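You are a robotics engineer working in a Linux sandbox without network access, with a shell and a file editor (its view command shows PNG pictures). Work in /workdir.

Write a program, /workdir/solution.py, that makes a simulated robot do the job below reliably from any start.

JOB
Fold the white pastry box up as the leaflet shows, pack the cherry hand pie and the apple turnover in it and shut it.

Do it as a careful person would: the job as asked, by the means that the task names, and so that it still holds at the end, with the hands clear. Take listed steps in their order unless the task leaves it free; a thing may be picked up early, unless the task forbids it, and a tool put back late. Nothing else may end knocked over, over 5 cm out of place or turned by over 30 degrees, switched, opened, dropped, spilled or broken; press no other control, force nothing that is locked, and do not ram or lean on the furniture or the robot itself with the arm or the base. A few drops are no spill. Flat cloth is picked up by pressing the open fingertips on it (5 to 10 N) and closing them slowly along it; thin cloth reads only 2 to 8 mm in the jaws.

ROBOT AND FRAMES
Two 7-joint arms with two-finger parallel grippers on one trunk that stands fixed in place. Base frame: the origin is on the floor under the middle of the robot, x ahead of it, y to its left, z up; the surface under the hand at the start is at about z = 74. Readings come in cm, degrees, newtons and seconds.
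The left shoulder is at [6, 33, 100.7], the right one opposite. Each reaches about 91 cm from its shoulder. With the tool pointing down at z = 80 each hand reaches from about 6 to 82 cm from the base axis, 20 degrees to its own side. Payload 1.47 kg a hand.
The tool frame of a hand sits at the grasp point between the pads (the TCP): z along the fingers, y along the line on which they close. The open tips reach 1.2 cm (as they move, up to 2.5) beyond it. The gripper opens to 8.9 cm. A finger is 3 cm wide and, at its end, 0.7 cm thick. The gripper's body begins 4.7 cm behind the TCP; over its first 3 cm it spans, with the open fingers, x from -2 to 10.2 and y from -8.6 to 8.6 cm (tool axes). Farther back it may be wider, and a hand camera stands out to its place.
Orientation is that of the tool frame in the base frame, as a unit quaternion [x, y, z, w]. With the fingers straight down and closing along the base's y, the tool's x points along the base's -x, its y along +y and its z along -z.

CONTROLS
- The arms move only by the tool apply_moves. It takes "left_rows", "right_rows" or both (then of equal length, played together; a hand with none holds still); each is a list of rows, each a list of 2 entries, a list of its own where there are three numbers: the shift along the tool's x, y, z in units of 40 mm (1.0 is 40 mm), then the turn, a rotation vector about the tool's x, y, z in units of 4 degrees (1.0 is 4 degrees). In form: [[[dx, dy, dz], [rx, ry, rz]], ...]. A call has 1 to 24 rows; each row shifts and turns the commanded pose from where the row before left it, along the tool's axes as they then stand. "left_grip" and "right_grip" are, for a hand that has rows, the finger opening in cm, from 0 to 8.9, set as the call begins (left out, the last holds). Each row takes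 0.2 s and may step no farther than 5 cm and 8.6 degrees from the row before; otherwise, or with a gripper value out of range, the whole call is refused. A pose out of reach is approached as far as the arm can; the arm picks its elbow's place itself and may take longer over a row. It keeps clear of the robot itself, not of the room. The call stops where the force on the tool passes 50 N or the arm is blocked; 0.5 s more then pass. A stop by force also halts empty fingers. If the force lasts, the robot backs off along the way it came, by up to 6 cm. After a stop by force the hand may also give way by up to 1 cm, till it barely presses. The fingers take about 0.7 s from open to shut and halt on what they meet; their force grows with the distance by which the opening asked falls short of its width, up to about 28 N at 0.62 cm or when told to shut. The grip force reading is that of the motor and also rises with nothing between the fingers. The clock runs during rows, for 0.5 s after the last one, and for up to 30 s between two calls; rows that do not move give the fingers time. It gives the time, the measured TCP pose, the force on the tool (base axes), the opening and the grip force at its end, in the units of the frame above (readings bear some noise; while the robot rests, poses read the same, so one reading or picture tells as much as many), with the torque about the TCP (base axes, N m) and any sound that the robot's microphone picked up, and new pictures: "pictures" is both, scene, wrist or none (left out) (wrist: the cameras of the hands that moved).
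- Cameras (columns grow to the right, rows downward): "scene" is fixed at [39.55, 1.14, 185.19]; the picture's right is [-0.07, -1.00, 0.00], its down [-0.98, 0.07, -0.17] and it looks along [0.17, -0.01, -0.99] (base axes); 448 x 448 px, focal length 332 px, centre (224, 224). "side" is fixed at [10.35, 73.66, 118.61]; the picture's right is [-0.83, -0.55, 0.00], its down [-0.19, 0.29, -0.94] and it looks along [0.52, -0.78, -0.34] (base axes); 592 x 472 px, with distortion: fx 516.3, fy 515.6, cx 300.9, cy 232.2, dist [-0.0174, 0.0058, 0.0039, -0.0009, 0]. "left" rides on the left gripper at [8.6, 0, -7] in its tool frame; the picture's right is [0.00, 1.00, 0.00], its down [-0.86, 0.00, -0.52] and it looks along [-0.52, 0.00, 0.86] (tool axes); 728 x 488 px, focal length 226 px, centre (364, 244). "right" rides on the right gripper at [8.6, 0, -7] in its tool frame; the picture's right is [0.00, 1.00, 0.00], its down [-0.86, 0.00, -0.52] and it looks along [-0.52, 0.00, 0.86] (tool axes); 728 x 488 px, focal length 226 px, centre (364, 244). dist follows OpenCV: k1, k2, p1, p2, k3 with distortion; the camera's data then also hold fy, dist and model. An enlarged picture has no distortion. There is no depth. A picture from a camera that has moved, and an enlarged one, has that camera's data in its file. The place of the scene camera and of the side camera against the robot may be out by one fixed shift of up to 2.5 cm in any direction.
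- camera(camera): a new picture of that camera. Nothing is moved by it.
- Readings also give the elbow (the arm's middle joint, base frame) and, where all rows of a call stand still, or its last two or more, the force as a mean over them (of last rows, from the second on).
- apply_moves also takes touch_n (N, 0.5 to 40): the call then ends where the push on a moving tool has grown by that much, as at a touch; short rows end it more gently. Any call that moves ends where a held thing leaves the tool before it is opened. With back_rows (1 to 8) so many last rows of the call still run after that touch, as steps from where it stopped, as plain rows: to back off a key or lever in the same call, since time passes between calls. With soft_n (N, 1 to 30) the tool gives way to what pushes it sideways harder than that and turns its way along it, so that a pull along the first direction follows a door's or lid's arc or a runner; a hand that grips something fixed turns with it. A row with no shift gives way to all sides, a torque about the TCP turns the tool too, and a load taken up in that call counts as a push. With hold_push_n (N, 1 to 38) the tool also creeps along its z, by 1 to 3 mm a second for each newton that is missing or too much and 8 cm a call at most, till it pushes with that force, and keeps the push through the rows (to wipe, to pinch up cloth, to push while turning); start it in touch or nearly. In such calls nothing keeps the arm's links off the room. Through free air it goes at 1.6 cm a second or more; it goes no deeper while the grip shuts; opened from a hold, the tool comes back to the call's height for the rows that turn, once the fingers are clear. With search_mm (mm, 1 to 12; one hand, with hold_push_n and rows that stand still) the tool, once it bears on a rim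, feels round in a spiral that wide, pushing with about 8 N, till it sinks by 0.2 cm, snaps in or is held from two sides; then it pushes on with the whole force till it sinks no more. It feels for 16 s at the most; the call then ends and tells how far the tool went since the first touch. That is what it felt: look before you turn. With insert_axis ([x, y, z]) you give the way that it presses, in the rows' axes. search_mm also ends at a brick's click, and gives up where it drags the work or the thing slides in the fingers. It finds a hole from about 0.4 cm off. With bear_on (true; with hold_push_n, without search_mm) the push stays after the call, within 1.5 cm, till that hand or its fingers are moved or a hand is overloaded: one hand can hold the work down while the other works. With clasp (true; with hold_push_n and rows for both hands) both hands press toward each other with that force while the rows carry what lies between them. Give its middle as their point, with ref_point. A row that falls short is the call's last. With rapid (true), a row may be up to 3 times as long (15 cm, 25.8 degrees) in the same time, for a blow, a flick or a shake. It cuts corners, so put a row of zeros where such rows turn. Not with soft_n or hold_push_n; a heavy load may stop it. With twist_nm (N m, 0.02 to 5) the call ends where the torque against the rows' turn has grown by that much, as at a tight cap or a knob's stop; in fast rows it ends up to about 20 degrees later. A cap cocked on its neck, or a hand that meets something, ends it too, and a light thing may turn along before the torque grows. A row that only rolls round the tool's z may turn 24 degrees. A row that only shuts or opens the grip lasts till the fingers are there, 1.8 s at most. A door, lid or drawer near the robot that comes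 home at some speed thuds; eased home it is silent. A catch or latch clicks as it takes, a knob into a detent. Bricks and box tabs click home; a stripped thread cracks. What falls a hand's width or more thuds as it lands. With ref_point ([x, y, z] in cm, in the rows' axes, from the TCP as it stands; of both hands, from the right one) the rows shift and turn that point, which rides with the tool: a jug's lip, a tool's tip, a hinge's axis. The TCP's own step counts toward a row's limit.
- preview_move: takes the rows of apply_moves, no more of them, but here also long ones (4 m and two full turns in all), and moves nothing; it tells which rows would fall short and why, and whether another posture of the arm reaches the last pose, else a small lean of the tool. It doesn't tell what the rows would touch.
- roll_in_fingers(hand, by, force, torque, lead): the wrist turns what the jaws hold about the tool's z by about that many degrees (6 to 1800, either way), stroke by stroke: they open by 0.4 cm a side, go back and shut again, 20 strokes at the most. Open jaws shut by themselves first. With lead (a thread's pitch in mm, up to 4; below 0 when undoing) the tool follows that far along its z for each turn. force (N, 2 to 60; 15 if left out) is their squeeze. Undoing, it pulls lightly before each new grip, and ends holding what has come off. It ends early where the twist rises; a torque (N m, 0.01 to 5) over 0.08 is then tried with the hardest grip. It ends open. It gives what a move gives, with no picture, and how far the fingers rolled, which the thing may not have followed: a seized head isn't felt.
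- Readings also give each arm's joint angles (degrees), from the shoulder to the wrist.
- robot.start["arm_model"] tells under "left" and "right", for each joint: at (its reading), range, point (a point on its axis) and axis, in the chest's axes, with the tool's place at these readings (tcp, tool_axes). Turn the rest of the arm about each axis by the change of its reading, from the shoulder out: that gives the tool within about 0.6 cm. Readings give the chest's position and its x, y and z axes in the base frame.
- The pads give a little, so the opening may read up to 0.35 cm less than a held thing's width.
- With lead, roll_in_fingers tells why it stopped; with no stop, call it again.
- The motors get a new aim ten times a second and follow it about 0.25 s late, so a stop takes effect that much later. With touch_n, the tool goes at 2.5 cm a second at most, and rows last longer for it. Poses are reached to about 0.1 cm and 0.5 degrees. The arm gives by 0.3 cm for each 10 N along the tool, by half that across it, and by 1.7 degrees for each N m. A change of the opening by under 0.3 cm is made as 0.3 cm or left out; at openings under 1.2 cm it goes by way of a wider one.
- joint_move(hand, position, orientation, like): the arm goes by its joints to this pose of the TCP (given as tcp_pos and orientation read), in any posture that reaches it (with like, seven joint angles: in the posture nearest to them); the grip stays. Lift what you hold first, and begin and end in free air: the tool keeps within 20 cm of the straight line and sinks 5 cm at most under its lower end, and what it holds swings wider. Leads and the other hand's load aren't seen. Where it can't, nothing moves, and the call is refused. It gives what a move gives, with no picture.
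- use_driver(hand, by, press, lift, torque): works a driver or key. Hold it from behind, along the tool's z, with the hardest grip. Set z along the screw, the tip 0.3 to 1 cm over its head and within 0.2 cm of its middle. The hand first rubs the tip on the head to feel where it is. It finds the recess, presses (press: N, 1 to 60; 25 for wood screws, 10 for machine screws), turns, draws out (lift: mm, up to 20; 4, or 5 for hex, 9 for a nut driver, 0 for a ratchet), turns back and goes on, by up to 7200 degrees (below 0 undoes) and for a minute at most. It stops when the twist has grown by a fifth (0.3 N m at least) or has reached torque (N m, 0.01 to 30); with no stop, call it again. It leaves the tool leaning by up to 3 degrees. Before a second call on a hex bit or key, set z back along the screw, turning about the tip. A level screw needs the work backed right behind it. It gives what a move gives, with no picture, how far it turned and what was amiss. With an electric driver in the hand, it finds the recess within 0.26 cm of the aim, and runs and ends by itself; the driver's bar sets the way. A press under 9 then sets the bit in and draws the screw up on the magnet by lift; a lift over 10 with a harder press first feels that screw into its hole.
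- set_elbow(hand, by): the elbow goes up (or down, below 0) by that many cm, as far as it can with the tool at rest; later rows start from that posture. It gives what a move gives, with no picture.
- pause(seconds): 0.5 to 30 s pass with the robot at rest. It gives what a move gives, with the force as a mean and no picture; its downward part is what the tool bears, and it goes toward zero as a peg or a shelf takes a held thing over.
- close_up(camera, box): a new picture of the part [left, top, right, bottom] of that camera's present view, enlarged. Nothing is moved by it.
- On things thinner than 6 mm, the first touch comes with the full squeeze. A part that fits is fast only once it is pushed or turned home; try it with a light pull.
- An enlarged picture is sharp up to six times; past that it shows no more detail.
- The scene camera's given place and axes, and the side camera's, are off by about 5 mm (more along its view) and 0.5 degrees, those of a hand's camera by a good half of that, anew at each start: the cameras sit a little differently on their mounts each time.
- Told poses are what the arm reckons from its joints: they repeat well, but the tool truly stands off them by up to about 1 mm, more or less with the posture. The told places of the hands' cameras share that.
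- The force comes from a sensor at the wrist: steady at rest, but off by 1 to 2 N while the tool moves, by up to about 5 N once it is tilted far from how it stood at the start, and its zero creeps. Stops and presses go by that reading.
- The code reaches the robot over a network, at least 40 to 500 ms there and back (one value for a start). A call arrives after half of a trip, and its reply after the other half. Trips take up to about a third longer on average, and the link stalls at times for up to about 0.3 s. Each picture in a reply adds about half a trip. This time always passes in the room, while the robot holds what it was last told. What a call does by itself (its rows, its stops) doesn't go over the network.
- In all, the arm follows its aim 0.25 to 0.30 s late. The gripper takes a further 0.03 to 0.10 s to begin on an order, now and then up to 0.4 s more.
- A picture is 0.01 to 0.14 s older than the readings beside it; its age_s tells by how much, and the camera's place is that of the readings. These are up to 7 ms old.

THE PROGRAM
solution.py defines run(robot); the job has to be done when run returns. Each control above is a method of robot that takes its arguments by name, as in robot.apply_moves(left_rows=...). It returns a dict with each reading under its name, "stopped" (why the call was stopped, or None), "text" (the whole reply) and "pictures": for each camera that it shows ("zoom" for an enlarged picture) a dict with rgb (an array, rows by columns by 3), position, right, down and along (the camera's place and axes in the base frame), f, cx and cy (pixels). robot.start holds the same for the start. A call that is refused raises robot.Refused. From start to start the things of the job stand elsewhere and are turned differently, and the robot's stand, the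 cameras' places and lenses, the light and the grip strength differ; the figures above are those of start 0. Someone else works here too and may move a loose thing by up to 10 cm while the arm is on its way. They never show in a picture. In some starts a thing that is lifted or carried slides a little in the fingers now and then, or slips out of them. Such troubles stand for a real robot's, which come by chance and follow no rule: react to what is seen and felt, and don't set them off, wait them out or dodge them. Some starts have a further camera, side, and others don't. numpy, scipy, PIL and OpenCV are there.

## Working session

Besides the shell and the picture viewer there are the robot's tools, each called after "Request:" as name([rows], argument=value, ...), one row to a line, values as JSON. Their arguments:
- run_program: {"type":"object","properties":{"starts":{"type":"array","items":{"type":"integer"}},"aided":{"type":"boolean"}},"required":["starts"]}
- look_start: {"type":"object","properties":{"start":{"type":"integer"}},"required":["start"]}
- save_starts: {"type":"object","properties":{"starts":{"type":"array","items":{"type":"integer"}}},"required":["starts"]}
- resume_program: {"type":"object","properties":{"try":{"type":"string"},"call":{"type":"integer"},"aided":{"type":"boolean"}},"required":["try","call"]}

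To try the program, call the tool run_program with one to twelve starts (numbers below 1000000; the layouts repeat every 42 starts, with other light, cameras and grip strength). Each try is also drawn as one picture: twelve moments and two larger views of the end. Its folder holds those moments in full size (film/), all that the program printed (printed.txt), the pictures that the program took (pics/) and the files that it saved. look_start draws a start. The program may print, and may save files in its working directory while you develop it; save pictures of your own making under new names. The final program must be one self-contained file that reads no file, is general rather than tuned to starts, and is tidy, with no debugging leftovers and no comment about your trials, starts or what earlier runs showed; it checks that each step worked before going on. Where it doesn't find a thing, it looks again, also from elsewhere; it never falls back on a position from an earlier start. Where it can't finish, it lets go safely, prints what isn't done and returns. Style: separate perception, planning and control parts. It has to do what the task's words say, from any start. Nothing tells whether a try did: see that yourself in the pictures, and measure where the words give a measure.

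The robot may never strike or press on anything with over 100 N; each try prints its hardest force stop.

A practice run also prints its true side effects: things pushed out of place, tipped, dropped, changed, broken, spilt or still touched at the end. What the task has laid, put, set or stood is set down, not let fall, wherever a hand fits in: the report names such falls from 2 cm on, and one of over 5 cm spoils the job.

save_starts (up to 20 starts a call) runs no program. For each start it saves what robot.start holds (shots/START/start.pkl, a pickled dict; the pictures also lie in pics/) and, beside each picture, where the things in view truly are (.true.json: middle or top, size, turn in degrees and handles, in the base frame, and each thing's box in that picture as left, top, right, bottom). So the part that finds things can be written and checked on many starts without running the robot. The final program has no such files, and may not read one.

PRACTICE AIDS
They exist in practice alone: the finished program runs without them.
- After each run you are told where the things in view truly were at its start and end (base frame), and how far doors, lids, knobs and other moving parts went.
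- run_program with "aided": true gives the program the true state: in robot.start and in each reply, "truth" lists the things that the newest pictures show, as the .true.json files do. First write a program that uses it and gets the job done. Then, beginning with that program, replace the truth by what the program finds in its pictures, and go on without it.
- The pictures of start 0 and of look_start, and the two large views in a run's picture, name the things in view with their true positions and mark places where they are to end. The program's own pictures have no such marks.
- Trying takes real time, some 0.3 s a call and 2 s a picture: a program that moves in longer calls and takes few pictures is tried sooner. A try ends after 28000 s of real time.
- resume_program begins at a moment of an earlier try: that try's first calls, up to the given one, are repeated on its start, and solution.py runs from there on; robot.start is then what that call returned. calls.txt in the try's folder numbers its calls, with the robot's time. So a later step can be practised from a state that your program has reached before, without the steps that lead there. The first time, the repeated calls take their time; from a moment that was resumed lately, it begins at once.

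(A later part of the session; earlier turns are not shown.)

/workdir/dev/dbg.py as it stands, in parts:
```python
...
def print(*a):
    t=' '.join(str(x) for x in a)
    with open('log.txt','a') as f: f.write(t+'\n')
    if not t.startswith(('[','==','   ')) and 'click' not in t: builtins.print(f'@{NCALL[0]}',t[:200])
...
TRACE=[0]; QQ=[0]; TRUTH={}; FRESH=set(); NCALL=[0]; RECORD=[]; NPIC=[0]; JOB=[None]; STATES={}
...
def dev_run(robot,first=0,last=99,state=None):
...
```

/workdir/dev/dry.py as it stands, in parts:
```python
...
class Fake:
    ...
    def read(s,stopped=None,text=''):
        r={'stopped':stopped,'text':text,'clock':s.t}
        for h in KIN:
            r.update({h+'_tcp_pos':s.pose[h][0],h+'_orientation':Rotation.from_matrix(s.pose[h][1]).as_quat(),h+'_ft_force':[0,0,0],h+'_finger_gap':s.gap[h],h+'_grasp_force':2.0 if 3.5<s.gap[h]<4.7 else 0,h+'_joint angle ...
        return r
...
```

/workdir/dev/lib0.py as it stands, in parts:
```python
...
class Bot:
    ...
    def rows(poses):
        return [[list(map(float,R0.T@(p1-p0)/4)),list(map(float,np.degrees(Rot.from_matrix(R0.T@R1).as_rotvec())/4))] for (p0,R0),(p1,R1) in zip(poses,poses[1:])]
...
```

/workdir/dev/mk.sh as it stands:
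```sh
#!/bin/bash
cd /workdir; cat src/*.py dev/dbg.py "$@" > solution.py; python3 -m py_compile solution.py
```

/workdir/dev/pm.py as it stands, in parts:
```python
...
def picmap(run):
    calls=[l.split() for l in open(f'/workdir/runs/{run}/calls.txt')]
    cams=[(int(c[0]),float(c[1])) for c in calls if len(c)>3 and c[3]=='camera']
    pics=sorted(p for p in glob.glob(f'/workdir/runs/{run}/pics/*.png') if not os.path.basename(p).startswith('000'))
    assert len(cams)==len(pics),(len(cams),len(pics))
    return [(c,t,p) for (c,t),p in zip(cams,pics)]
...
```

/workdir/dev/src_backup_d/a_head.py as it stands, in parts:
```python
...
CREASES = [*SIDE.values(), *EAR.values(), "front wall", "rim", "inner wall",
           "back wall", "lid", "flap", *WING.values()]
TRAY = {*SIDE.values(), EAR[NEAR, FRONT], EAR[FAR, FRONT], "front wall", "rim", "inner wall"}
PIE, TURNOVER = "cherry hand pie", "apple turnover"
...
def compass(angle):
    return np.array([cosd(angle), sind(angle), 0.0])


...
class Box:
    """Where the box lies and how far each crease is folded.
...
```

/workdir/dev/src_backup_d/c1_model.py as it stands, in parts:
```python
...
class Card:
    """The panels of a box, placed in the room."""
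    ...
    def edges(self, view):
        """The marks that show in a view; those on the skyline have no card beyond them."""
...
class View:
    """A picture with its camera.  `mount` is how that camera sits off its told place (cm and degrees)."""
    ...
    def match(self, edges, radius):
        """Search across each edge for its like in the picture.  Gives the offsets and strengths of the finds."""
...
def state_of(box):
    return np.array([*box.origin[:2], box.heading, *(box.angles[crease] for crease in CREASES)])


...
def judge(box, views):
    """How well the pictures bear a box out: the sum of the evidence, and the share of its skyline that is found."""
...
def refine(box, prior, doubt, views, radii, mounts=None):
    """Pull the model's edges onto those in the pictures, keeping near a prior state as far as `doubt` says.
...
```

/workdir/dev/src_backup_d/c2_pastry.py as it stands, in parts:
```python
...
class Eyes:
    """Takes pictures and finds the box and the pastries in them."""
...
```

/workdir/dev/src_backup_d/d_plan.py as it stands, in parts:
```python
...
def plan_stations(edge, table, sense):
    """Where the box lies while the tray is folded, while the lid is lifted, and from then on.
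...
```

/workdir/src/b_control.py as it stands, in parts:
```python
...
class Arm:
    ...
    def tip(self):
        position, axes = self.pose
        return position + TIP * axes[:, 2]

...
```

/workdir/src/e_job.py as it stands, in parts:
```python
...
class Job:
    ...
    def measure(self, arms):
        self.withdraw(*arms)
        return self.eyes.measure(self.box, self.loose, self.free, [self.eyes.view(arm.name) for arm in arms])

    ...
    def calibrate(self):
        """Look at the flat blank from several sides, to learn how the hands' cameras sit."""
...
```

View /tmp/fl.png

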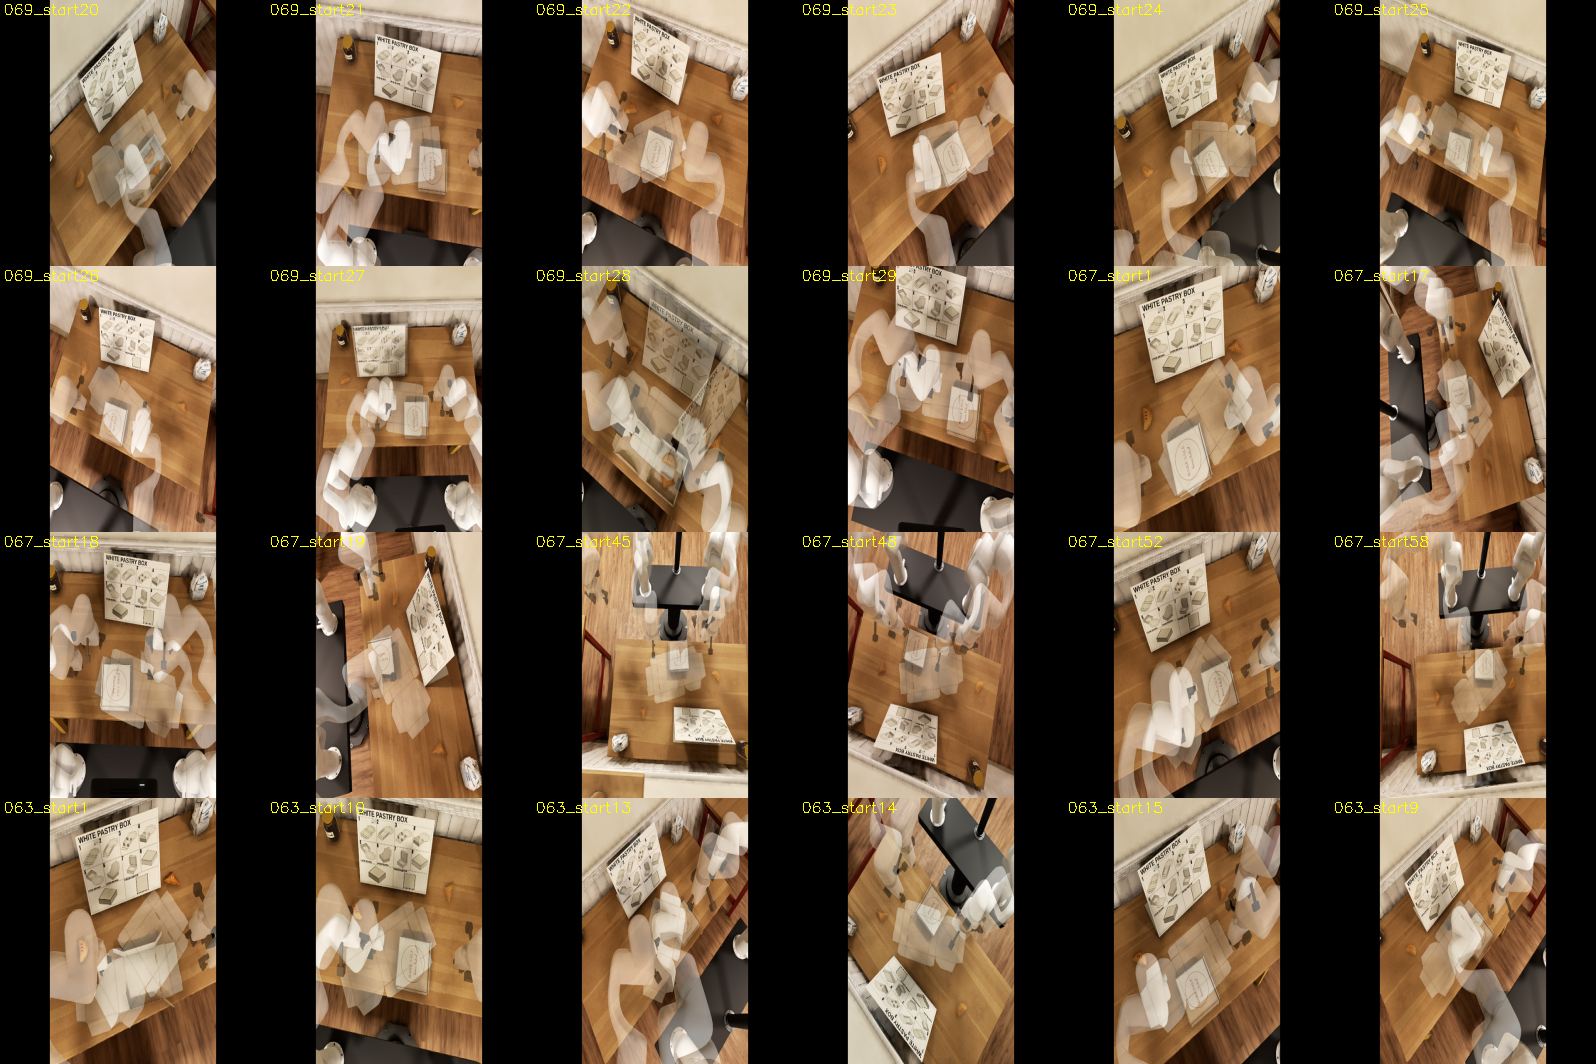

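```bash
cd /workdir; grep -h -A12 '"leaflet"' shots/19/pics/*.true.json | tr -d '\n ' | cut -c1-400; echo; cat runs/069_start28/pics/006_scene.json | tr -d '\n ' | cut -c1-500; echo; python3 - <<'EOF'
import glob,cv2,numpy as np,os,json,re
def rect(png,x0=20,x1=105,y0=-70,y1=70,s=2.8,z=74.0):
    j=json.load(open(png[:-4]+'.json')); im=cv2.imread(png)
    xs=np.arange(x1,x0,-1/s); ys=np.arange(y1,y0,-1/s)
    P=np.stack(np.broadcast_arrays(xs[:,None],ys[None],z),-1)-np.array(j['position'])
    d=P@np.array(j['along']); u=j['cx']+j['f']*(P@np.array(j['right']))/d-.5; v=j['cy']+j['f']*(P@np.array(j['down']))/d-.5
    out=cv2.remap(im,u.astype('f4'),v.astype('f4'),cv2.INTER_LINEAR)
    for x in range(30,101,10): cv2.line(out,(0,int((x1-x)*s)),(12,int((x1-x)*s)),(0,255,255),1); cv2.putText(out,str(x),(13,int((x1-x)*s)+3),0,0.3,(0,255,255),1)
    for y in range(-60,61,20): cv2.putText(out,str(y),(int((y1-y)*s)-6,out.shape[0]-3),0,0.3,(0,255,255),1)
    return out
tiles=[]
for r in sorted(glob.glob('runs/069_*'))+sorted(glob.glob('runs/067_*'))[:6]:
    p=sorted(glob.glob(r+'/pics/*_scene.png'))[1]
    t=rect(p); cv2.putText(t,os.path.basename(r),(40,14),0,0.5,(0,255,255),1); tiles.append(t)
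cv2.imwrite('/tmp/fl.png',np.vstack([np.hstack(tiles[i:i+4]) for i in range(0,len(tiles),4)]))
EOF
```

```text
{"time_s":0.0,"things":[{"name":"whitepastrybox","centre":[52.8,3.1,74.1],"size":[18.2,17.9,0.2],"yaw":-157.0,"tilt":0,"foot_top_z":[74.0,74.2],"box":[176,131,319,257]},{"name":"cherryhandpie","centre":[60.8,38.9,75.0],"size":[9.3,4.9,2.0],"yaw":-101.0,"tilt":0,"foot_top_z":[74.0,76.0],"box":[420,227,466,253]},{"name":"whitepastryboxinside","top":[52.8,3.0,74.2],"size":[15.6,14.6],"yaw":-157.0},{"

{"position":[17.19,-22.57,209.18],"right":[0.4851,-0.8744,0.0],"down":[-0.8139,-0.4515,-0.3657],"along":[0.3198,0.1774,-0.9307],"f":615.4,"cx":224.0,"cy":224.0,"age_s":0.033}
```

View /tmp/fl.png

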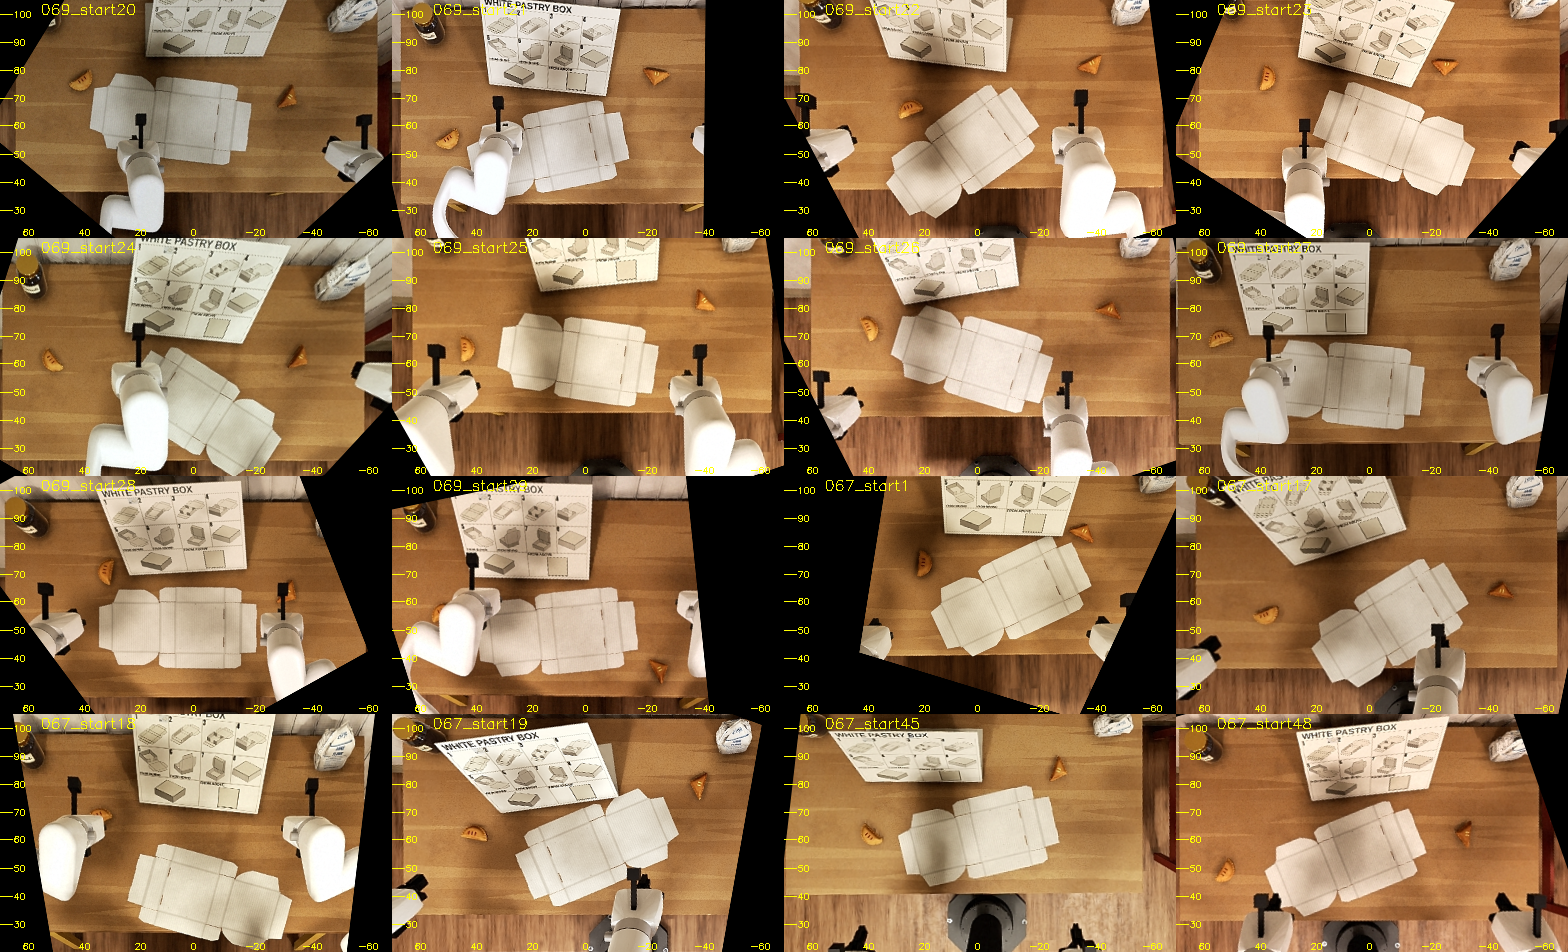

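```bash
cd /workdir; cat > dev/off2.py <<'EOF'
"""offline helpers on runs without records"""
import sys,json,glob,os,cv2,numpy as np
sys.path.insert(0,'/workdir/dev')
src=''.join(open(f).read() for f in sorted(glob.glob('/workdir/src/*.py')))
exec(compile(src,'sol','exec'),globals())
from pm import picmap
np.set_printoptions(precision=1,suppress=True,linewidth=200)
SHORT={'near side':'NS','far side':'FS','near front ear':'NFE','far front ear':'FFE','near back ear':'NBE','far back ear':'FBE','front wall':'FW','rim':'WT','inner wall':'IW','back wall':'BW','lid':'LID','flap':'FL','near wing':'NW','far wing':'FWG'}
def show(b): return 'NONE' if b is None else f"({b.origin[0]:.1f},{b.origin[1]:.1f},{b.heading:.1f}) "+' '.join(f"{SHORT[c]}={b.angles[c]:.0f}" for c in CREASES if c not in TRAY)
def hand_balls(j,gap=0.0):
    R=np.array([j[k] for k in('right','down','along')]).T
    C=np.array([[0,1,0],[-0.857,0,-0.515],[-0.515,0,0.857]]).T
    axes=R@C.T; pos=np.array(j['position'])-axes@np.array([8.6,0,-7]); jaw=gap/2
    balls=[((0.0,s*y,z),r) for s in(1,-1) for y,z,r in((jaw+0.2,1.2,1.9),(jaw+0.5,-0.8,2.1),(jaw+1.2,-3.0,2.4),(2.8+0.7*jaw,-6.0,3.0))]
    balls+=[((x,0.0,z),r) for x,z,r in((4.5,-8.0,2.5),(8.6,-8.0,3.3),(0,-8.0,4.6),(0,-12.0,5.0),(0,-16.0,5.2),(0,-20.0,6.0))]
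    return [(pos+axes@c,r) for c,r in balls]
def views(run,calls,mounts=None,gap=0.0):
    P={c:p for c,t,p in picmap(run)}; out=[]
    J={c:json.load(open(P[c][:-4]+'.json')) for c in calls}
    parts=[b for c in calls if 'scene' not in P[c] for b in hand_balls(J[c],gap)]
    for c in calls:
        cam=P[c].split('_')[-1][:-4]; j=dict(J[c],rgb=cv2.imread(P[c])[...,::-1].copy())
        out.append(View(cam,j,parts,(mounts or {}).get(cam,np.zeros(6))))
    return out
class B0:
    class A:
        def __init__(s,n): s.name=n
    arms=(A('left'),A('right'))
def calibrated(run,x,y,yaw):
    cams=[(c,p) for c,t,p in picmap(run)]; k=[i for i,(c,p) in enumerate(cams) if 'scene' in p][0]
    while 'scene' in cams[k+3][1]: k+=3
    cs=[c for c,p in cams[k+1:k+7]]
    V=sum((views(run,cs[i:i+2]) for i in(0,2,4)),[]); e=Eyes(B0); e.calibrate(Box((x,y,74.0),yaw+90),V); return e.mounts
EOF
cat > /tmp/a.py <<'EOF'
exec(open('/workdir/dev/off2.py').read())
run='069_start20'; M=calibrated(run,61.8,1.5,-7); print(M)
A=dict.fromkeys(CREASES,90.0); A.update({'back wall':46,'lid':37,'flap':60,'near wing':95,'far wing':95,'near back ear':94,'far back ear':94})
free=set(CREASES)-TRAY
def m(calls,A,loose,tag=''):
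    V=views(run,calls,M); e=Box((48.4,-1.6,74),90,A); b=Eyes.measure(e,loose,free,V); print(calls,tag,show(b),b and np.round(judge(b,V),2).tolist()); return b,V
print([c for c,t,p in picmap(run)][-36:])
b,V=m([389,390],A,set())
b,V=m([389,390],A,free,'free')
b,V=m([402,403],A,free,'free')
b,V=m([422,423],dict(A,**{'back wall':0,'lid':30}),free,'free')
b,V=m([437,438],A,{'back wall','lid'})
b,V=m([449,450],dict(A,**{'back wall':88,'lid':92,'flap':87}),{'back wall','lid','flap'})
t=Box((48.4,-1.6,74),90,dict(A,**{'back wall':9.3,'lid':40.6,'flap':58.3,'near back ear':100,'far back ear':100})); print(judge(t,V))
EOF
python3 /tmp/a.py
```

```text
{'left': array([ 0.1, -0. , -0.6,  0.2,  0.1, -0.2]), 'right': array([-0.3,  0.1,  0.4,  0.2,  0.1,  0.2])}
[307, 308, 310, 311, 312, 314, 315, 324, 325, 339, 340, 344, 361, 363, 364, 368, 384, 386, 387, 389, 390, 402, 403, 405, 406, 408, 409, 410, 412, 413, 422, 423, 437, 438, 449, 450]
[389, 390]  (48.3,-1.3,90.0) NBE=91 FBE=91 BW=32 LID=49 FL=64 NW=91 FWG=98 [403.36, 0.92]
[389, 390] free (48.3,-1.3,90.0) NBE=91 FBE=91 BW=32 LID=49 FL=64 NW=91 FWG=98 [403.36, 0.92]
[402, 403] free (48.6,-2.7,90.3) NBE=90 FBE=90 BW=3 LID=30 FL=59 NW=92 FWG=98 [561.49, 0.94]
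[422, 423] free (48.4,-1.6,90.7) NBE=91 FBE=91 BW=3 LID=30 FL=58 NW=92 FWG=97 [504.2, 0.96]
[437, 438]  (48.5,-1.5,90.4) NBE=94 FBE=99 BW=92 LID=88 FL=79 NW=61 FWG=95 [372.36, 0.8]
[449, 450]  (48.5,-1.4,90.4) NBE=101 FBE=100 BW=8 LID=42 FL=60 NW=92 FWG=97 [477.58, 0.93]
(np.float64(301.0468986397226), np.float64(0.764367816091954))
```

```bash
cd /workdir; cat > /tmp/a.py <<'EOF'
exec(open('/workdir/dev/off2.py').read())
A=dict.fromkeys(CREASES,90.0); A.update({'back wall':46,'lid':37,'flap':60,'near wing':95,'far wing':95,'near back ear':94,'far back ear':94})
free=set(CREASES)-TRAY
def m(calls,e,loose,tag=''):
    V=views(run,calls,M); b=Eyes.measure(e,loose,free,V); print(calls,tag,show(b),b and np.round(judge(b,V),2).tolist()); return b or e
run='069_start20'; M=calibrated(run,61.8,1.5,-7)
e=Box((48.4,-1.6,74),90,A)
for c in (339,363,386): e=m([c,c+1],e,{'back wall','lid'})
run='069_start28'; M=calibrated(run,51.3,-0.3,0)
e=Box((38.9,-10,74),90,A)
P=picmap(run); C=[c for c,t,p in P]
for (c,t,p),(c2,t2,p2) in zip(P,P[1:]):
    if 339<=c<=600 and 'left' in p and c2==c+1 and c+2 not in C: e=m([c,c+1],e,free)
EOF
python3 /tmp/a.py; awk '$1>=471 && $1<=560' runs/069_start28/calls.txt | awk '{printf "%s:%s:%s  ", $1,$2,substr($4,1,3)} END{print ""}'
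```

```text
[339, 340]  (48.2,-1.3,90.1) NBE=93 FBE=93 BW=48 LID=31 FL=61 NW=94 FWG=95 [441.5, 0.97]
[363, 364]  (48.2,-1.3,90.1) NBE=92 FBE=92 BW=47 LID=30 FL=60 NW=94 FWG=96 [451.03, 0.95]
[386, 387]  (48.3,-1.3,90.0) NBE=92 FBE=92 BW=31 LID=49 FL=63 NW=93 FWG=96 [415.09, 0.93]
[340, 341]  (39.1,-10.2,89.4) NBE=91 FBE=90 BW=45 LID=36 FL=59 NW=92 FWG=94 [488.65, 0.96]
[365, 366]  (37.8,-10.6,78.0) NBE=90 FBE=91 BW=42 LID=35 FL=60 NW=94 FWG=94 [329.1, 0.79]
[389, 390]  (37.7,-10.5,77.6) NBE=90 FBE=90 BW=44 LID=33 FL=60 NW=95 FWG=94 [411.49, 0.89]
[417, 418]  (37.7,-10.5,77.6) NBE=91 FBE=89 BW=45 LID=31 FL=60 NW=95 FWG=94 [409.8, 0.9]
[427, 428]  (39.0,-9.9,90.2) NBE=91 FBE=90 BW=41 LID=34 FL=59 NW=95 FWG=94 [431.74, 0.89]
[449, 450]  (39.0,-9.9,90.2) NBE=91 FBE=90 BW=40 LID=34 FL=60 NW=92 FWG=94 [442.56, 0.89]
[473, 474]  (39.0,-9.9,90.1) NBE=91 FBE=90 BW=42 LID=33 FL=59 NW=92 FWG=94 [383.81, 0.9]
[476, 477]  (39.0,-9.9,90.1) NBE=91 FBE=90 BW=41 LID=33 FL=60 NW=92 FWG=94 [360.93, 0.87]
[487, 488]  (39.0,-9.9,89.9) NBE=91 FBE=88 BW=8 LID=24 FL=60 NW=92 FWG=97 [452.83, 0.91]
[490, 491]  (39.0,-9.9,89.9) NBE=91 FBE=88 BW=9 LID=23 FL=59 NW=94 FWG=94 [437.39, 0.93]
[505, 506]  (38.8,-10.9,90.8) NBE=92 FBE=93 BW=4 LID=23 FL=58 NW=93 FWG=92 [463.56, 0.96]
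[512, 513]  (38.8,-10.9,90.7) NBE=92 FBE=93 BW=6 LID=22 FL=59 NW=93 FWG=94 [457.93, 0.95]
[522, 523]  (39.1,-9.9,89.9) NBE=92 FBE=93 BW=6 LID=22 FL=59 NW=92 FWG=94 [445.44, 0.97]
[537, 538]  (39.0,-11.1,89.6) NBE=93 FBE=93 BW=4 LID=22 FL=58 NW=92 FWG=94 [469.14, 0.97]
[544, 545]  (39.0,-11.1,89.6) NBE=92 FBE=93 BW=5 LID=22 FL=58 NW=93 FWG=94 [472.76, 0.97]
[555, 556]  (39.3,-9.9,89.7) NBE=92 FBE=93 BW=5 LID=22 FL=59 NW=92 FWG=92 [424.51, 0.96]
[570, 571]  (39.1,-11.0,90.5) NBE=92 FBE=93 BW=3 LID=22 FL=58 NW=92 FWG=92 [432.64, 0.94]
[577, 578]  (39.1,-11.0,90.5) NBE=93 FBE=93 BW=3 LID=22 FL=58 NW=92 FWG=94 [433.08, 0.94]
[580, 581]  (39.1,-11.0,90.5) NBE=93 FBE=93 BW=3 LID=22 FL=59 NW=93 FWG=93 [423.44, 0.96]
[587, 588]  (39.1,-11.0,90.5) NBE=93 FBE=93 BW=3 LID=22 FL=58 NW=92 FWG=94 [459.66, 0.94]
[597, 598]  (39.2,-10.0,89.7) NBE=92 FBE=93 BW=4 LID=21 FL=59 NW=92 FWG=94 [439.01, 0.95]
471:992.8:cam  472:997.8:app  473:998.0:cam  474:998.4:cam  475:999.6:app  476:999.8:cam  477:1000.2:cam  478:1003.8:app  479:1006.8:app  480:1008.1:app  481:1012.3:app  482:1013.8:app  483:1016.1:app  484:1017.9:app  485:1020.2:app  486:1023.7:app  487:1023.9:cam  488:1024.3:cam  489:1029.6:app  490:1029.8:cam  491:1030.2:cam  492:1034.0:app  493:1036.9:app  494:1038.2:app  495:1042.7:app  496:1044.0:app  497:1049.6:app  498:1055.1:app  499:1057.4:app  500:1059.1:app  501:1061.4:app  502:1063.1:app  503:1065.5:app  504:1068.6:app  505:1068.8:cam  506:1069.2:cam  507:1075.4:app  508:1075.6:cam  509:1076.0:cam  510:1076.4:cam  511:1080.3:app  512:1080.6:cam  513:1080.9:cam  514:1084.3:app  515:1086.0:app  516:1088.5:app  517:1089.8:app  518:1090.8:app  519:1091.9:app  520:1093.0:app  521:1096.0:app  522:1096.2:cam  523:1096.5:cam  524:1100.1:app  525:1103.1:app  526:1104.4:app  527:1108.7:app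  528:1110.1:app  529:1115.6:app  530:1121.2:app  531:1123.5:app  532:1125.2:app  533:1127.5:app  534:1129.2:app  535:1131.6:app  536:1135.0:app  537:1135.2:cam  538:1135.6:cam  539:1142.2:app  540:1142.4:cam  541:1142.8:cam  542:1143.2:cam  543:1148.2:app  544:1148.4:cam  545:1148.8:cam  546:1152.8:app  547:1154.4:set  548:1156.1:app  549:1158.6:app  550:1159.9:app  551:1160.9:app  552:1162.0:app  553:1163.1:app  554:1166.2:app  555:1166.4:cam  556:1166.8:cam  557:1170.6:app  558:1173.5:app  559:1174.9:app  560:1180.0:app  
```

```bash
cd /workdir; cp -r src dev/src_backup_e; cat > dev/res2.py <<'EOF'
"""helper: build a resume harness for a run without states.pkl"""
import subprocess
exec(open('/workdir/dev/off2.py').read())
A0=dict.fromkeys(CREASES,90.0); A0.update({'back wall':46,'lid':37,'flap':60,'near wing':95,'far wing':95,'near back ear':94,'far back ear':94})
def clean(x):
    if isinstance(x,dict): return {k:clean(v) for k,v in x.items()}
    if isinstance(x,(list,tuple,np.ndarray)): return [clean(v) for v in x]
    if hasattr(x,'item'): return x.item()
    return x
def state(run,start,call,edge,pastries,packed,sense=1,angles={}):
    M=calibrated(run,*start); st=plan_stations(edge,74.0,sense).packing
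    b=Eyes.measure(Box(st.origin,st.heading,{**A0,**angles}),{'back wall','lid'},set(CREASES)-TRAY,views(run,[call-1,call],M)); print(show(b))
    return clean(dict(call=call,box=(b.origin,b.heading,b.angles),edge=edge,packed=packed,holder=None,mounts=M,
        pastries={n:((x,y,74.0),compass(a)) for n,(x,y,a) in pastries.items()}))
def build(step,st,trace=2,qq=1,last=99,extra=''):
    open('/workdir/dev/_res.py','w').write(f"QQ[0]={qq}; TRACE[0]={trace}\n{extra}\ndef run(robot): dev_run(robot,{step},{last},{st!r})\n")
    subprocess.run(['/workdir/dev/mk.sh','dev/_res.py'])
EOF
cat > /tmp/a.py <<'EOF'
exec(open('/workdir/dev/res2.py').read())
st=state('069_start20',(61.8,1.5,-7),364,36.6,{PIE:(52,-2.4,90),TURNOVER:(69.5,-33.2,148)},{PIE:1})
build(10,st)
EOF
python3 /tmp/a.py
```

```text
(48.3,-1.3,90.1) NBE=93 FBE=93 BW=31 LID=49 FL=63 NW=94 FWG=95
```

Request:
resume_program(try="069_start20", call=364, aided=true)

```text
start 20: the program ran to its end; ended at 881 s after 47 calls; force stops 0; side effects: none; picture: runs/070_start20/film.png
truly, at the start (base frame, cm): white pastry box middle [61.8, 1.5, 74.1], turned -7.0 degrees; cherry hand pie middle [75.2, 40.8, 75.0], turned 126.0 degrees; white pastry box inside top [61.8, 1.6, 74.2], turned -7.0 degrees; apple turnover middle [69.5, -33.2, 75.0], turned 148.0 degrees
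truly, at the end (base frame, cm): white pastry box middle [48.1, -1.5, 74.1], turned -1.0 degrees; cherry hand pie middle [51.7, -2.2, 75.2], turned 90.0 degrees; white pastry box inside top [48.1, -1.4, 74.2], turned -1.0 degrees; apple turnover middle [44.6, -1.8, 75.2], turned 90.0 degrees; white pastry box wall top middle [48.0, -10.2, 79.5], turned to 86.1 degrees (shut 90.0, open 0.0); white pastry box back wall middle [48.2, 7.6, 76.8], turned to 87.8 degrees (shut 90.0, open 0.0); white pastry box front wall middle [48.0, -10.5, 76.8], turned to 89.5 degrees (shut 90.0, open 0.0); white pastry box inner wall middle [48.0, -9.9, 76.9], turned to 93.1 degrees (shut 90.0, open 0.0); white pastry box lid flap middle [48.0, -9.6, 76.9], turned to 86.9 degrees (shut 90.0, open 0.0); white pastry box left back ear middle [41.9, 7.3, 76.8], turned to 89.6 degrees (shut 90.0, open 0.0); white pastry box left front ear middle [41.8, -10.2, 76.8], turned to 89.6 degrees (shut 90.0, open 0.0); white pastry box right back ear middle [54.4, 7.2, 76.8], turned to 89.6 degrees (shut 90.0, open 0.0); white pastry box right front ear middle [54.2, -10.3, 76.8], turned to 89.6 degrees (shut 90.0, open 0.0); white pastry box lid middle [48.1, -0.9, 79.4], turned to 93.0 degrees (shut 90.0, open 0.0); white pastry box left lid wing middle [39.5, -1.2, 77.2], turned to 94.2 degrees (shut 90.0, open 0.0); white pastry box left side middle [38.9, -1.4, 76.8], turned to 89.4 degrees (shut 90.0, open 0.0)
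truly, parts that move: white pastry box left lid wing turns from 90 (shut) to 0 (open) degrees: 0 at the start, 0 to 171.1 on the way, 94.2 at the end; white pastry box left back ear turns from 90 (shut) to 0 (open) degrees: 0 at the start, -82 to 162.7 on the way, 89.6 at the end; white pastry box inner wall turns from 90 (shut) to 0 (open) degrees: -0 at the start, -0.7 to 130.8 on the way, 93.1 at the end; white pastry box lid turns from 90 (shut) to 0 (open) degrees: 0 at the start, -2.1 to 93 on the way, 93 at the end; white pastry box left front ear turns from 90 (shut) to 0 (open) degrees: -0 at the start, -78.2 to 147.1 on the way, 89.6 at the end; white pastry box lid flap turns from 90 (shut) to 0 (open) degrees: 0 at the start, 0 to 110.3 on the way, 86.9 at the end; white pastry box wall top turns from 90 (shut) to 0 (open) degrees: -0 at the start, -0.3 to 89 on the way, 86.1 at the end; white pastry box back wall turns from 90 (shut) to 0 (open) degrees: -0 at the start, -0.1 to 90.5 on the way, 87.8 at the end
@411 DONE
```

```bash
cd /workdir; cut -c1-230 runs/070_start20/log.txt | head -80
```

```text
== 10 packing the apple turnover @364
   365 R tip [-1.9 39.3 35.9] f [ 0.4 -1.   0.8] gap 0.00/22.8 n=7 q [  5 -43 -11 141  -6  47  -3] F tip [ -1.9 -36.8  36. ] f [-0.5  1.1  0.3] gap 0.00/23.4 n=7 q [ 12 -44 -16 141 -12  48   2] | (48.1,-1.4,90) NFE=90 FFE=90 NBE=9
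[366] joint_move right [ 12 -44 -16 141 -12  48   2] -> [ 1 28 -2 63  1 90 32] dt 2.3 
   367 F tip [ 21.2 -31.9  10.1] f [0.2 0.4 0. ] gap 7.19/0.1 n=6 q [ 1 38 -2 81  1 61 32] | (48.1,-1.4,90) FS=89 
[368] pastries a [ 69.8 -33.2] 151 err 0.3 +3
   369 F tip [ 21.6 -32.    6.9] f [0.3 0.7 0.1] gap 7.19/0.1 n=2 q [ 0 41 -1 81  1 58 28] | (48.1,-1.4,90)  
   370 F tip [ 21.6 -32.   -0. ] f [0.3 0.4 0. ] gap 7.19/0.1 n=12 q [ 1 47 -1 83  1 50 28] | (48.1,-1.4,90)  
   371 F tip [ 21.6 -32.   -0.1] f [0.3 0.4 0.1] gap 5.81/0.1 n=2 q [ 1 47 -1 83  1 50 28] | (48.1,-1.4,90)  
   372 F tip [ 21.6 -32.   -0.1] f [0.3 0.4 0.1] gap 5.51/0.0 n=2 q [ 1 47 -1 83  1 50 28] | (48.1,-1.4,90)  
   373 F tip [ 21.6 -32.   -0.1] f [0.3 0.1 0.2] gap 5.21/0.1 n=2 q [ 1 47 -1 83  1 50 28] | (48.1,-1.4,90)  
   374 F tip [ 21.6 -32.   -0. ] f [-0.2  0.5  2. ] gap 4.88/2.5 n=2 q [ 1 47 -1 83  1 50 28] | (48.1,-1.4,90)  
   375 F tip [ 21.6 -32.   -0. ] f [0.1 0.4 2.6] gap 4.85/2.0 n=3 q [ 1 47 -1 83  1 50 28] | (48.1,-1.4,90)  
   376 F tip [ 21.5 -32.   -0.1] f [ 0.1  0.3 -0.1] gap 4.79/6.5 n=2 q [ 1 47 -1 83  1 50 28] | (48.1,-1.4,90)  stopped in row 2 (right hand): the held thing left the tool;
   377 F tip [ 21.5 -32.   -0.1] f [0.5 0.4 0. ] gap 4.72/3.0 n=3 q [ 1 47 -1 83  1 50 28] | (48.1,-1.4,90)  
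   378 F tip [ 21.4 -32.    1.1] f [-0.1  0.  -0.5] gap 4.72/2.8 n=1 q [ 1 46 -1 83  1 52 28] | (48.1,-1.4,90)  
   379 F tip [ -3.5 -16.1   1.2] f [ 0.3  0.2 -0.6] gap 4.69/2.5 n=17 q [ 32  11 -10 140   4  29 109] | (48.1,-1.4,90) NS=89 
   380 F tip [-3.6 -0.7  6.9] f [ 0.3  0.4 -0.5] gap 4.69/3.4 n=11 q [ 41  15  -2 121   1  43 128] | (48.1,-1.4,90)  
   381 F tip [-3.6 -0.8  0.2] f [-0.4  0.   1.6] gap 4.69/2.9 n=12 q [ 41  23  -2 123   2  34 127] | (48.1,-1.4,90)  
   382 F tip [-3.6 -0.8  0.1] f [0.2 0.4 0.1] gap 5.68/0.0 n=2 q [ 41  24  -2 123   2  33 127] | (48.1,-1.4,90)  
   383 F tip [-3.6 -0.9 11. ] f [ 0.1  0.3 -0.1] gap 5.68/0.1 n=5 q [ 41  11  -3 120   1  49 128] | (48.1,-1.4,90)  
[384] pastries c [52.  -2.3] 92 err 0.3 +2 a [44.8 -1.9] 92 err 0.3 +2
   385 R tip [-1.6 20.  30.5] f [ 0.4 -0.9  0.3] gap 0.00/22.5 n=18 q [ 12 -10   6 110   1  79  18] F tip [ -1.5 -21.   30.5] f [ 0.6  1.  -0.6] gap 0.00/22.8 n=18 q [ 32 -11 -15 112  -3  80  17] | (48.1,-1.4,90)  
[387] 826s lr (48.3,-1.3,90) NS=88 FS=89 NFE=90 FFE=90 NBE=93 FBE=92 FW=89 WT=90 IW=90 BW=31 LID=49 FL=64 NW=92 FWG=96 | q 0.91 err +0.20 +0.13 +0.1 BAD BW=31/44 LID=49/34 cpu 0.1
== 11 shutting the box @387
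   388 R tip [-1.6 20.  30.5] f [ 0.1 -1.   0.4] gap 0.00/22.9 n=1 q [ 12 -10   6 110   1  79  18] F tip [ -1.6 -21.   30.5] f [0.4 0.6 0.1] gap 0.00/22.7 n=1 q [ 32 -12 -16 112  -3  79  17] | (48.1,-1.4,90)  
[390] 827s lr (48.3,-1.3,90)  | q 0.91 err +0.21 +0.11 +0.1 BAD BW=31/44 LID=49/34 cpu 0.1
   391 F tip [ -0.1 -11.9   7.5] f [-0.7  0.8  0.1] gap 0.00/22.6 n=13 q [ 31  11 -22 134  63  50  50] | (48.1,-1.4,90)  
   392 F tip [  0.1 -11.8   2.1] f [-0.8  0.8  0. ] gap 0.00/22.9 n=10 q [ 29  20 -20 132  72  49  41] | (48.1,-1.4,90)  
   393 F tip [ -0.1 -10.2   2. ] f [-0.7  0.5 -0.3] gap 0.00/22.7 n=3 q [ 30  20 -18 132  73  48  42] | (48.1,-1.3,90)  
   394 R tip [-0.  19.   7.4] f [ 0.2 -1.2  0.8] gap 0.00/22.8 n=18 q [  5   6   6 136  34  39  74] | (48.1,-1.3,90)  
   395 R tip [-0.1 18.8  4.2] f [ 0.2 -1.1  0.5] gap 0.00/22.8 n=6 q [  5  10   7 136  38  35  71] | (48.1,-1.3,90)  
   396 R tip [-0.   2.9  8.3] f [ 0.3 -0.5  1. ] gap 0.00/22.1 n=24 q [ 20  14  11 125  26  34 100] | (48.1,-1.3,90) BW=90 LID=66 
   397 R tip [ 0.  -0.5  9.8] f [ 0.4 -0.8  0.5] gap 0.00/21.9 n=7 q [ 23  15  12 120  24  35 106] | (48.1,-1.3,90)  
   398 F tip [ -0.1 -14.3  12. ] f [-0.8  1.1 -0.2] gap 0.00/22.8 n=3 q [ 28   4 -23 134  55  54  57] | (48.1,-1.3,90)  
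   399 F tip [-0.  -9.3 12.7] f [ 0.   0.5 -0.1] gap 0.00/22.6 n=3 q [ 37   3 -17 130  29  44  90] | (48.1,-1.3,90)  
   400 F tip [-0.  -9.5 10.8] f [0.1 0.2 0.4] gap 0.00/22.7 n=9 q [ 37   5 -16 131  32  42  87] | (48.1,-1.3,90) BW=88 LID=70 
   401 R tip [ 0.1 12.6  3.8] f [ 1.  -1.1  0.4] gap 0.00/22.1 n=7 q [ 13  14   8 133  38  31  78] | (48.1,-1.3,90)  
   402 R tip [-0.  10.5  3.7] f [0.2 0.4 0.8] gap 0.00/22.0 n=5 q [ 15  15   9 132  38  30  80] | (48.1,-1.4,89) FL=64 
   403 F tip [-0.  -9.9  5.9] f [-0.3  0.9  0.1] gap 0.00/22.8 n=22 q [ 36  11 -15 132  38  35  80] | (48.1,-1.5,89) LID=84 FL=93 
   404 F tip [ -0.  -11.9   6.1] f [-0.3  0.7  0. ] gap 0.00/21.9 n=5 q [ 34  10 -16 134  38  36  78] | (48.1,-1.5,89)  
   405 R tip [-0.2 16.5 11.6] f [ 0.3 -0.9  0. ] gap 0.00/22.8 n=3 q [ 10   1   4 134  32  44  81] | (48.1,-1.5,89)  
   406 F tip [  0.  -14.8  15.1] f [-0.1  0.8 -0.2] gap 0.00/22.0 n=3 q [ 32  -3 -19 131  25  49  87] | (48.1,-1.5,89)  
   407 F tip [-0.  -6.   9.9] f [ 0.3  0.5 -0.1] gap 0.00/22.8 n=4 q [ 40  12 -10 120   3  49 119] | (48.1,-1.5,89)  
   408 F tip [-0.  -6.   5.4] f [0.5 0.5 0.8] gap 0.00/22.5 n=16 q [ 44  17 -13 122   5  41 117] | (48.1,-1.5,89) LID=93 FL=87 
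   409 R tip [-1.6 20.  22.6] f [ 0.2 -1.   0.6] gap 0.00/22.3 n=18 q [ 14  -8   5 122   1  66  19] F tip [ -1.6 -21.   22.5] f [ 0.2  0.5 -0.1] gap 0.00/22.7 n=18 q [ 36 -11 -20 124  -4  66  18] | (48.1,-1.5,89)  
[411] 881s lr (48.2,-1.3,90) NS=93 FS=92 BW=88 LID=93 FL=74 | q 0.96 err +0.09 +0.19 +0.8 BAD FL=74/87 cpu 2.4
DONE
```

```bash
cd /workdir; grep -h -A3 "== 9 \|== 11 " runs/06[037]_*/log.txt | grep -c BAD; for d in runs/06[037]_*; do echo "$(basename $d) $(awk '/== 8 /{f=1} f' $d/log.txt | grep -o "BAD.*" | sed 's/ cpu.*//' | tr '\n' ';' | cut -c1-200)"; done; cat dev/offline.py | head -60
```

```text
8
060_start11 BAD FL=74/87;
060_start12 BAD FL=73/86;
060_start7 
060_start8 BAD FL=73/86;
060_start9 BAD;BAD;BAD;BAD;BAD;BAD;BAD;BAD;BAD;BAD;BAD;BAD;BAD;BAD;BAD;BAD;BAD;BAD;BAD;BAD;BAD;BAD;BAD;BAD;BAD;BAD;BAD;BAD;BAD;BAD;BAD;BAD;BAD;BAD;BAD;BAD;BAD;
063_start1 
063_start10 
063_start13 
063_start14 BAD FL=74/87;
063_start15 
063_start9 
067_start1 BAD FL=73/86;
067_start17 BAD FL=74/86;
067_start18 
067_start19 
067_start45 BAD FL=73/86;
067_start48 BAD FW=95/90 FL=74/87;
067_start52 
067_start58 
import glob, pickle
exec(''.join(open(f).read() for f in sorted(glob.glob('/workdir/src/*.py'))))
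np.set_printoptions(precision=1, suppress=True, linewidth=200)
st=pickle.load(open('/workdir/shots/4/start.pkl','rb'))
KIN={h:Kinematics(st['arm_model'][h],np.array(st['chest position'])) for h in ('left','right')}
```

```bash
cd /workdir; cat > /tmp/a.py <<'EOF'
exec(open('/workdir/dev/res2.py').read())
run='069_start20'; M=calibrated(run,61.8,1.5,-7)
def draw(b,V):
    out=[]
    for v in V:
        s=2; im=cv2.resize(np.clip(v.rgb,0,255).astype('u1')[...,::-1],None,fx=s,fy=s,interpolation=cv2.INTER_CUBIC)
        e=Card(b).edges(v); off,st=v.match(e,3.0)
        for p,o,k,sk in zip(e.pixel,off,st,e.skyline):
            good=k*(1-(o/3)**2)>0.3
            cv2.circle(im,tuple(np.round((p+.5)*s-.5).astype(int)),1,(0,255,0) if good else (0,0,255),-1)
        c=(e.pixel.min(0)+e.pixel.max(0))/2*s; x=int(np.clip(c[0]-300,0,im.shape[1]-600)); y=int(np.clip(c[1]-250,0,im.shape[0]-500))
        out.append(im[y:y+500,x:x+600])
    return np.hstack(out)
V=views(run,[363,364],M); rows=[]
free=set(CREASES)-TRAY
for bw,lid in ((44,34),(31,49)):
    e=Box((48.2,-1.35,74),90,{**A0,'back wall':bw,'lid':lid})
    doubt=np.array([3,3,6,*(2.0 for c in CREASES)])
    b=refine(e,state_of(e),doubt,V,(4,3,3,2)); print(show(b),judge(b,V)); rows.append(draw(b,V))
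cv2.imwrite('/tmp/o.png',np.vstack(rows))
V=views(run,[437,438],M)
for bw,lid in ((2,-2),(25,-2),(45,36),(60,55),(88,70),(88,92),(5,30),(25,45),(20,30)):
    e=Box((48.4,-1.5,74),90,{**A0,'back wall':bw,'lid':lid})
    doubt=np.array([3,3,6,*(15.0 if c in('back wall','lid') else 2.0 for c in CREASES)])
    b=refine(e,state_of(e),doubt,V,(8,6,4)); print(bw,lid,show(b),np.round(judge(b,V),2).tolist())
EOF
python3 /tmp/a.py
```

```text
(48.2,-1.3,90.1) NBE=93 FBE=93 BW=45 LID=32 FL=59 NW=94 FWG=95 (np.float64(451.50516024920375), np.float64(0.9463087248322147))
(48.3,-1.3,90.1) NBE=93 FBE=93 BW=31 LID=49 FL=63 NW=94 FWG=95 (np.float64(459.5591940116245), np.float64(0.9147826086956522))
2 -2 (48.6,-1.5,90.4) NBE=96 FBE=97 BW=17 LID=-25 FL=60 NW=95 FWG=95 [207.4, 0.69]
25 -2 (48.6,-1.5,90.2) NBE=96 FBE=97 BW=20 LID=3 FL=60 NW=95 FWG=95 [269.11, 0.72]
45 36 (48.5,-1.5,90.5) NBE=95 FBE=95 BW=38 LID=45 FL=60 NW=95 FWG=94 [187.58, 0.61]
60 55 (48.5,-1.5,90.6) NBE=95 FBE=95 BW=57 LID=57 FL=60 NW=95 FWG=96 [118.81, 0.52]
88 70 (48.6,-1.5,90.3) NBE=94 FBE=94 BW=84 LID=76 FL=61 NW=95 FWG=95 [76.42, 0.53]
88 92 (48.5,-1.6,90.3) NBE=94 FBE=94 BW=91 LID=89 FL=60 NW=95 FWG=95 [284.64, 0.7]
5 30 (48.6,-1.5,90.2) NBE=96 FBE=97 BW=18 LID=14 FL=60 NW=95 FWG=95 [271.71, 0.73]
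25 45 (48.6,-1.5,90.2) NBE=96 FBE=97 BW=17 LID=51 FL=60 NW=99 FWG=93 [393.74, 0.82]
20 30 (48.6,-1.5,90.3) NBE=96 FBE=97 BW=17 LID=43 FL=60 NW=93 FWG=96 [502.94, 0.92]
```

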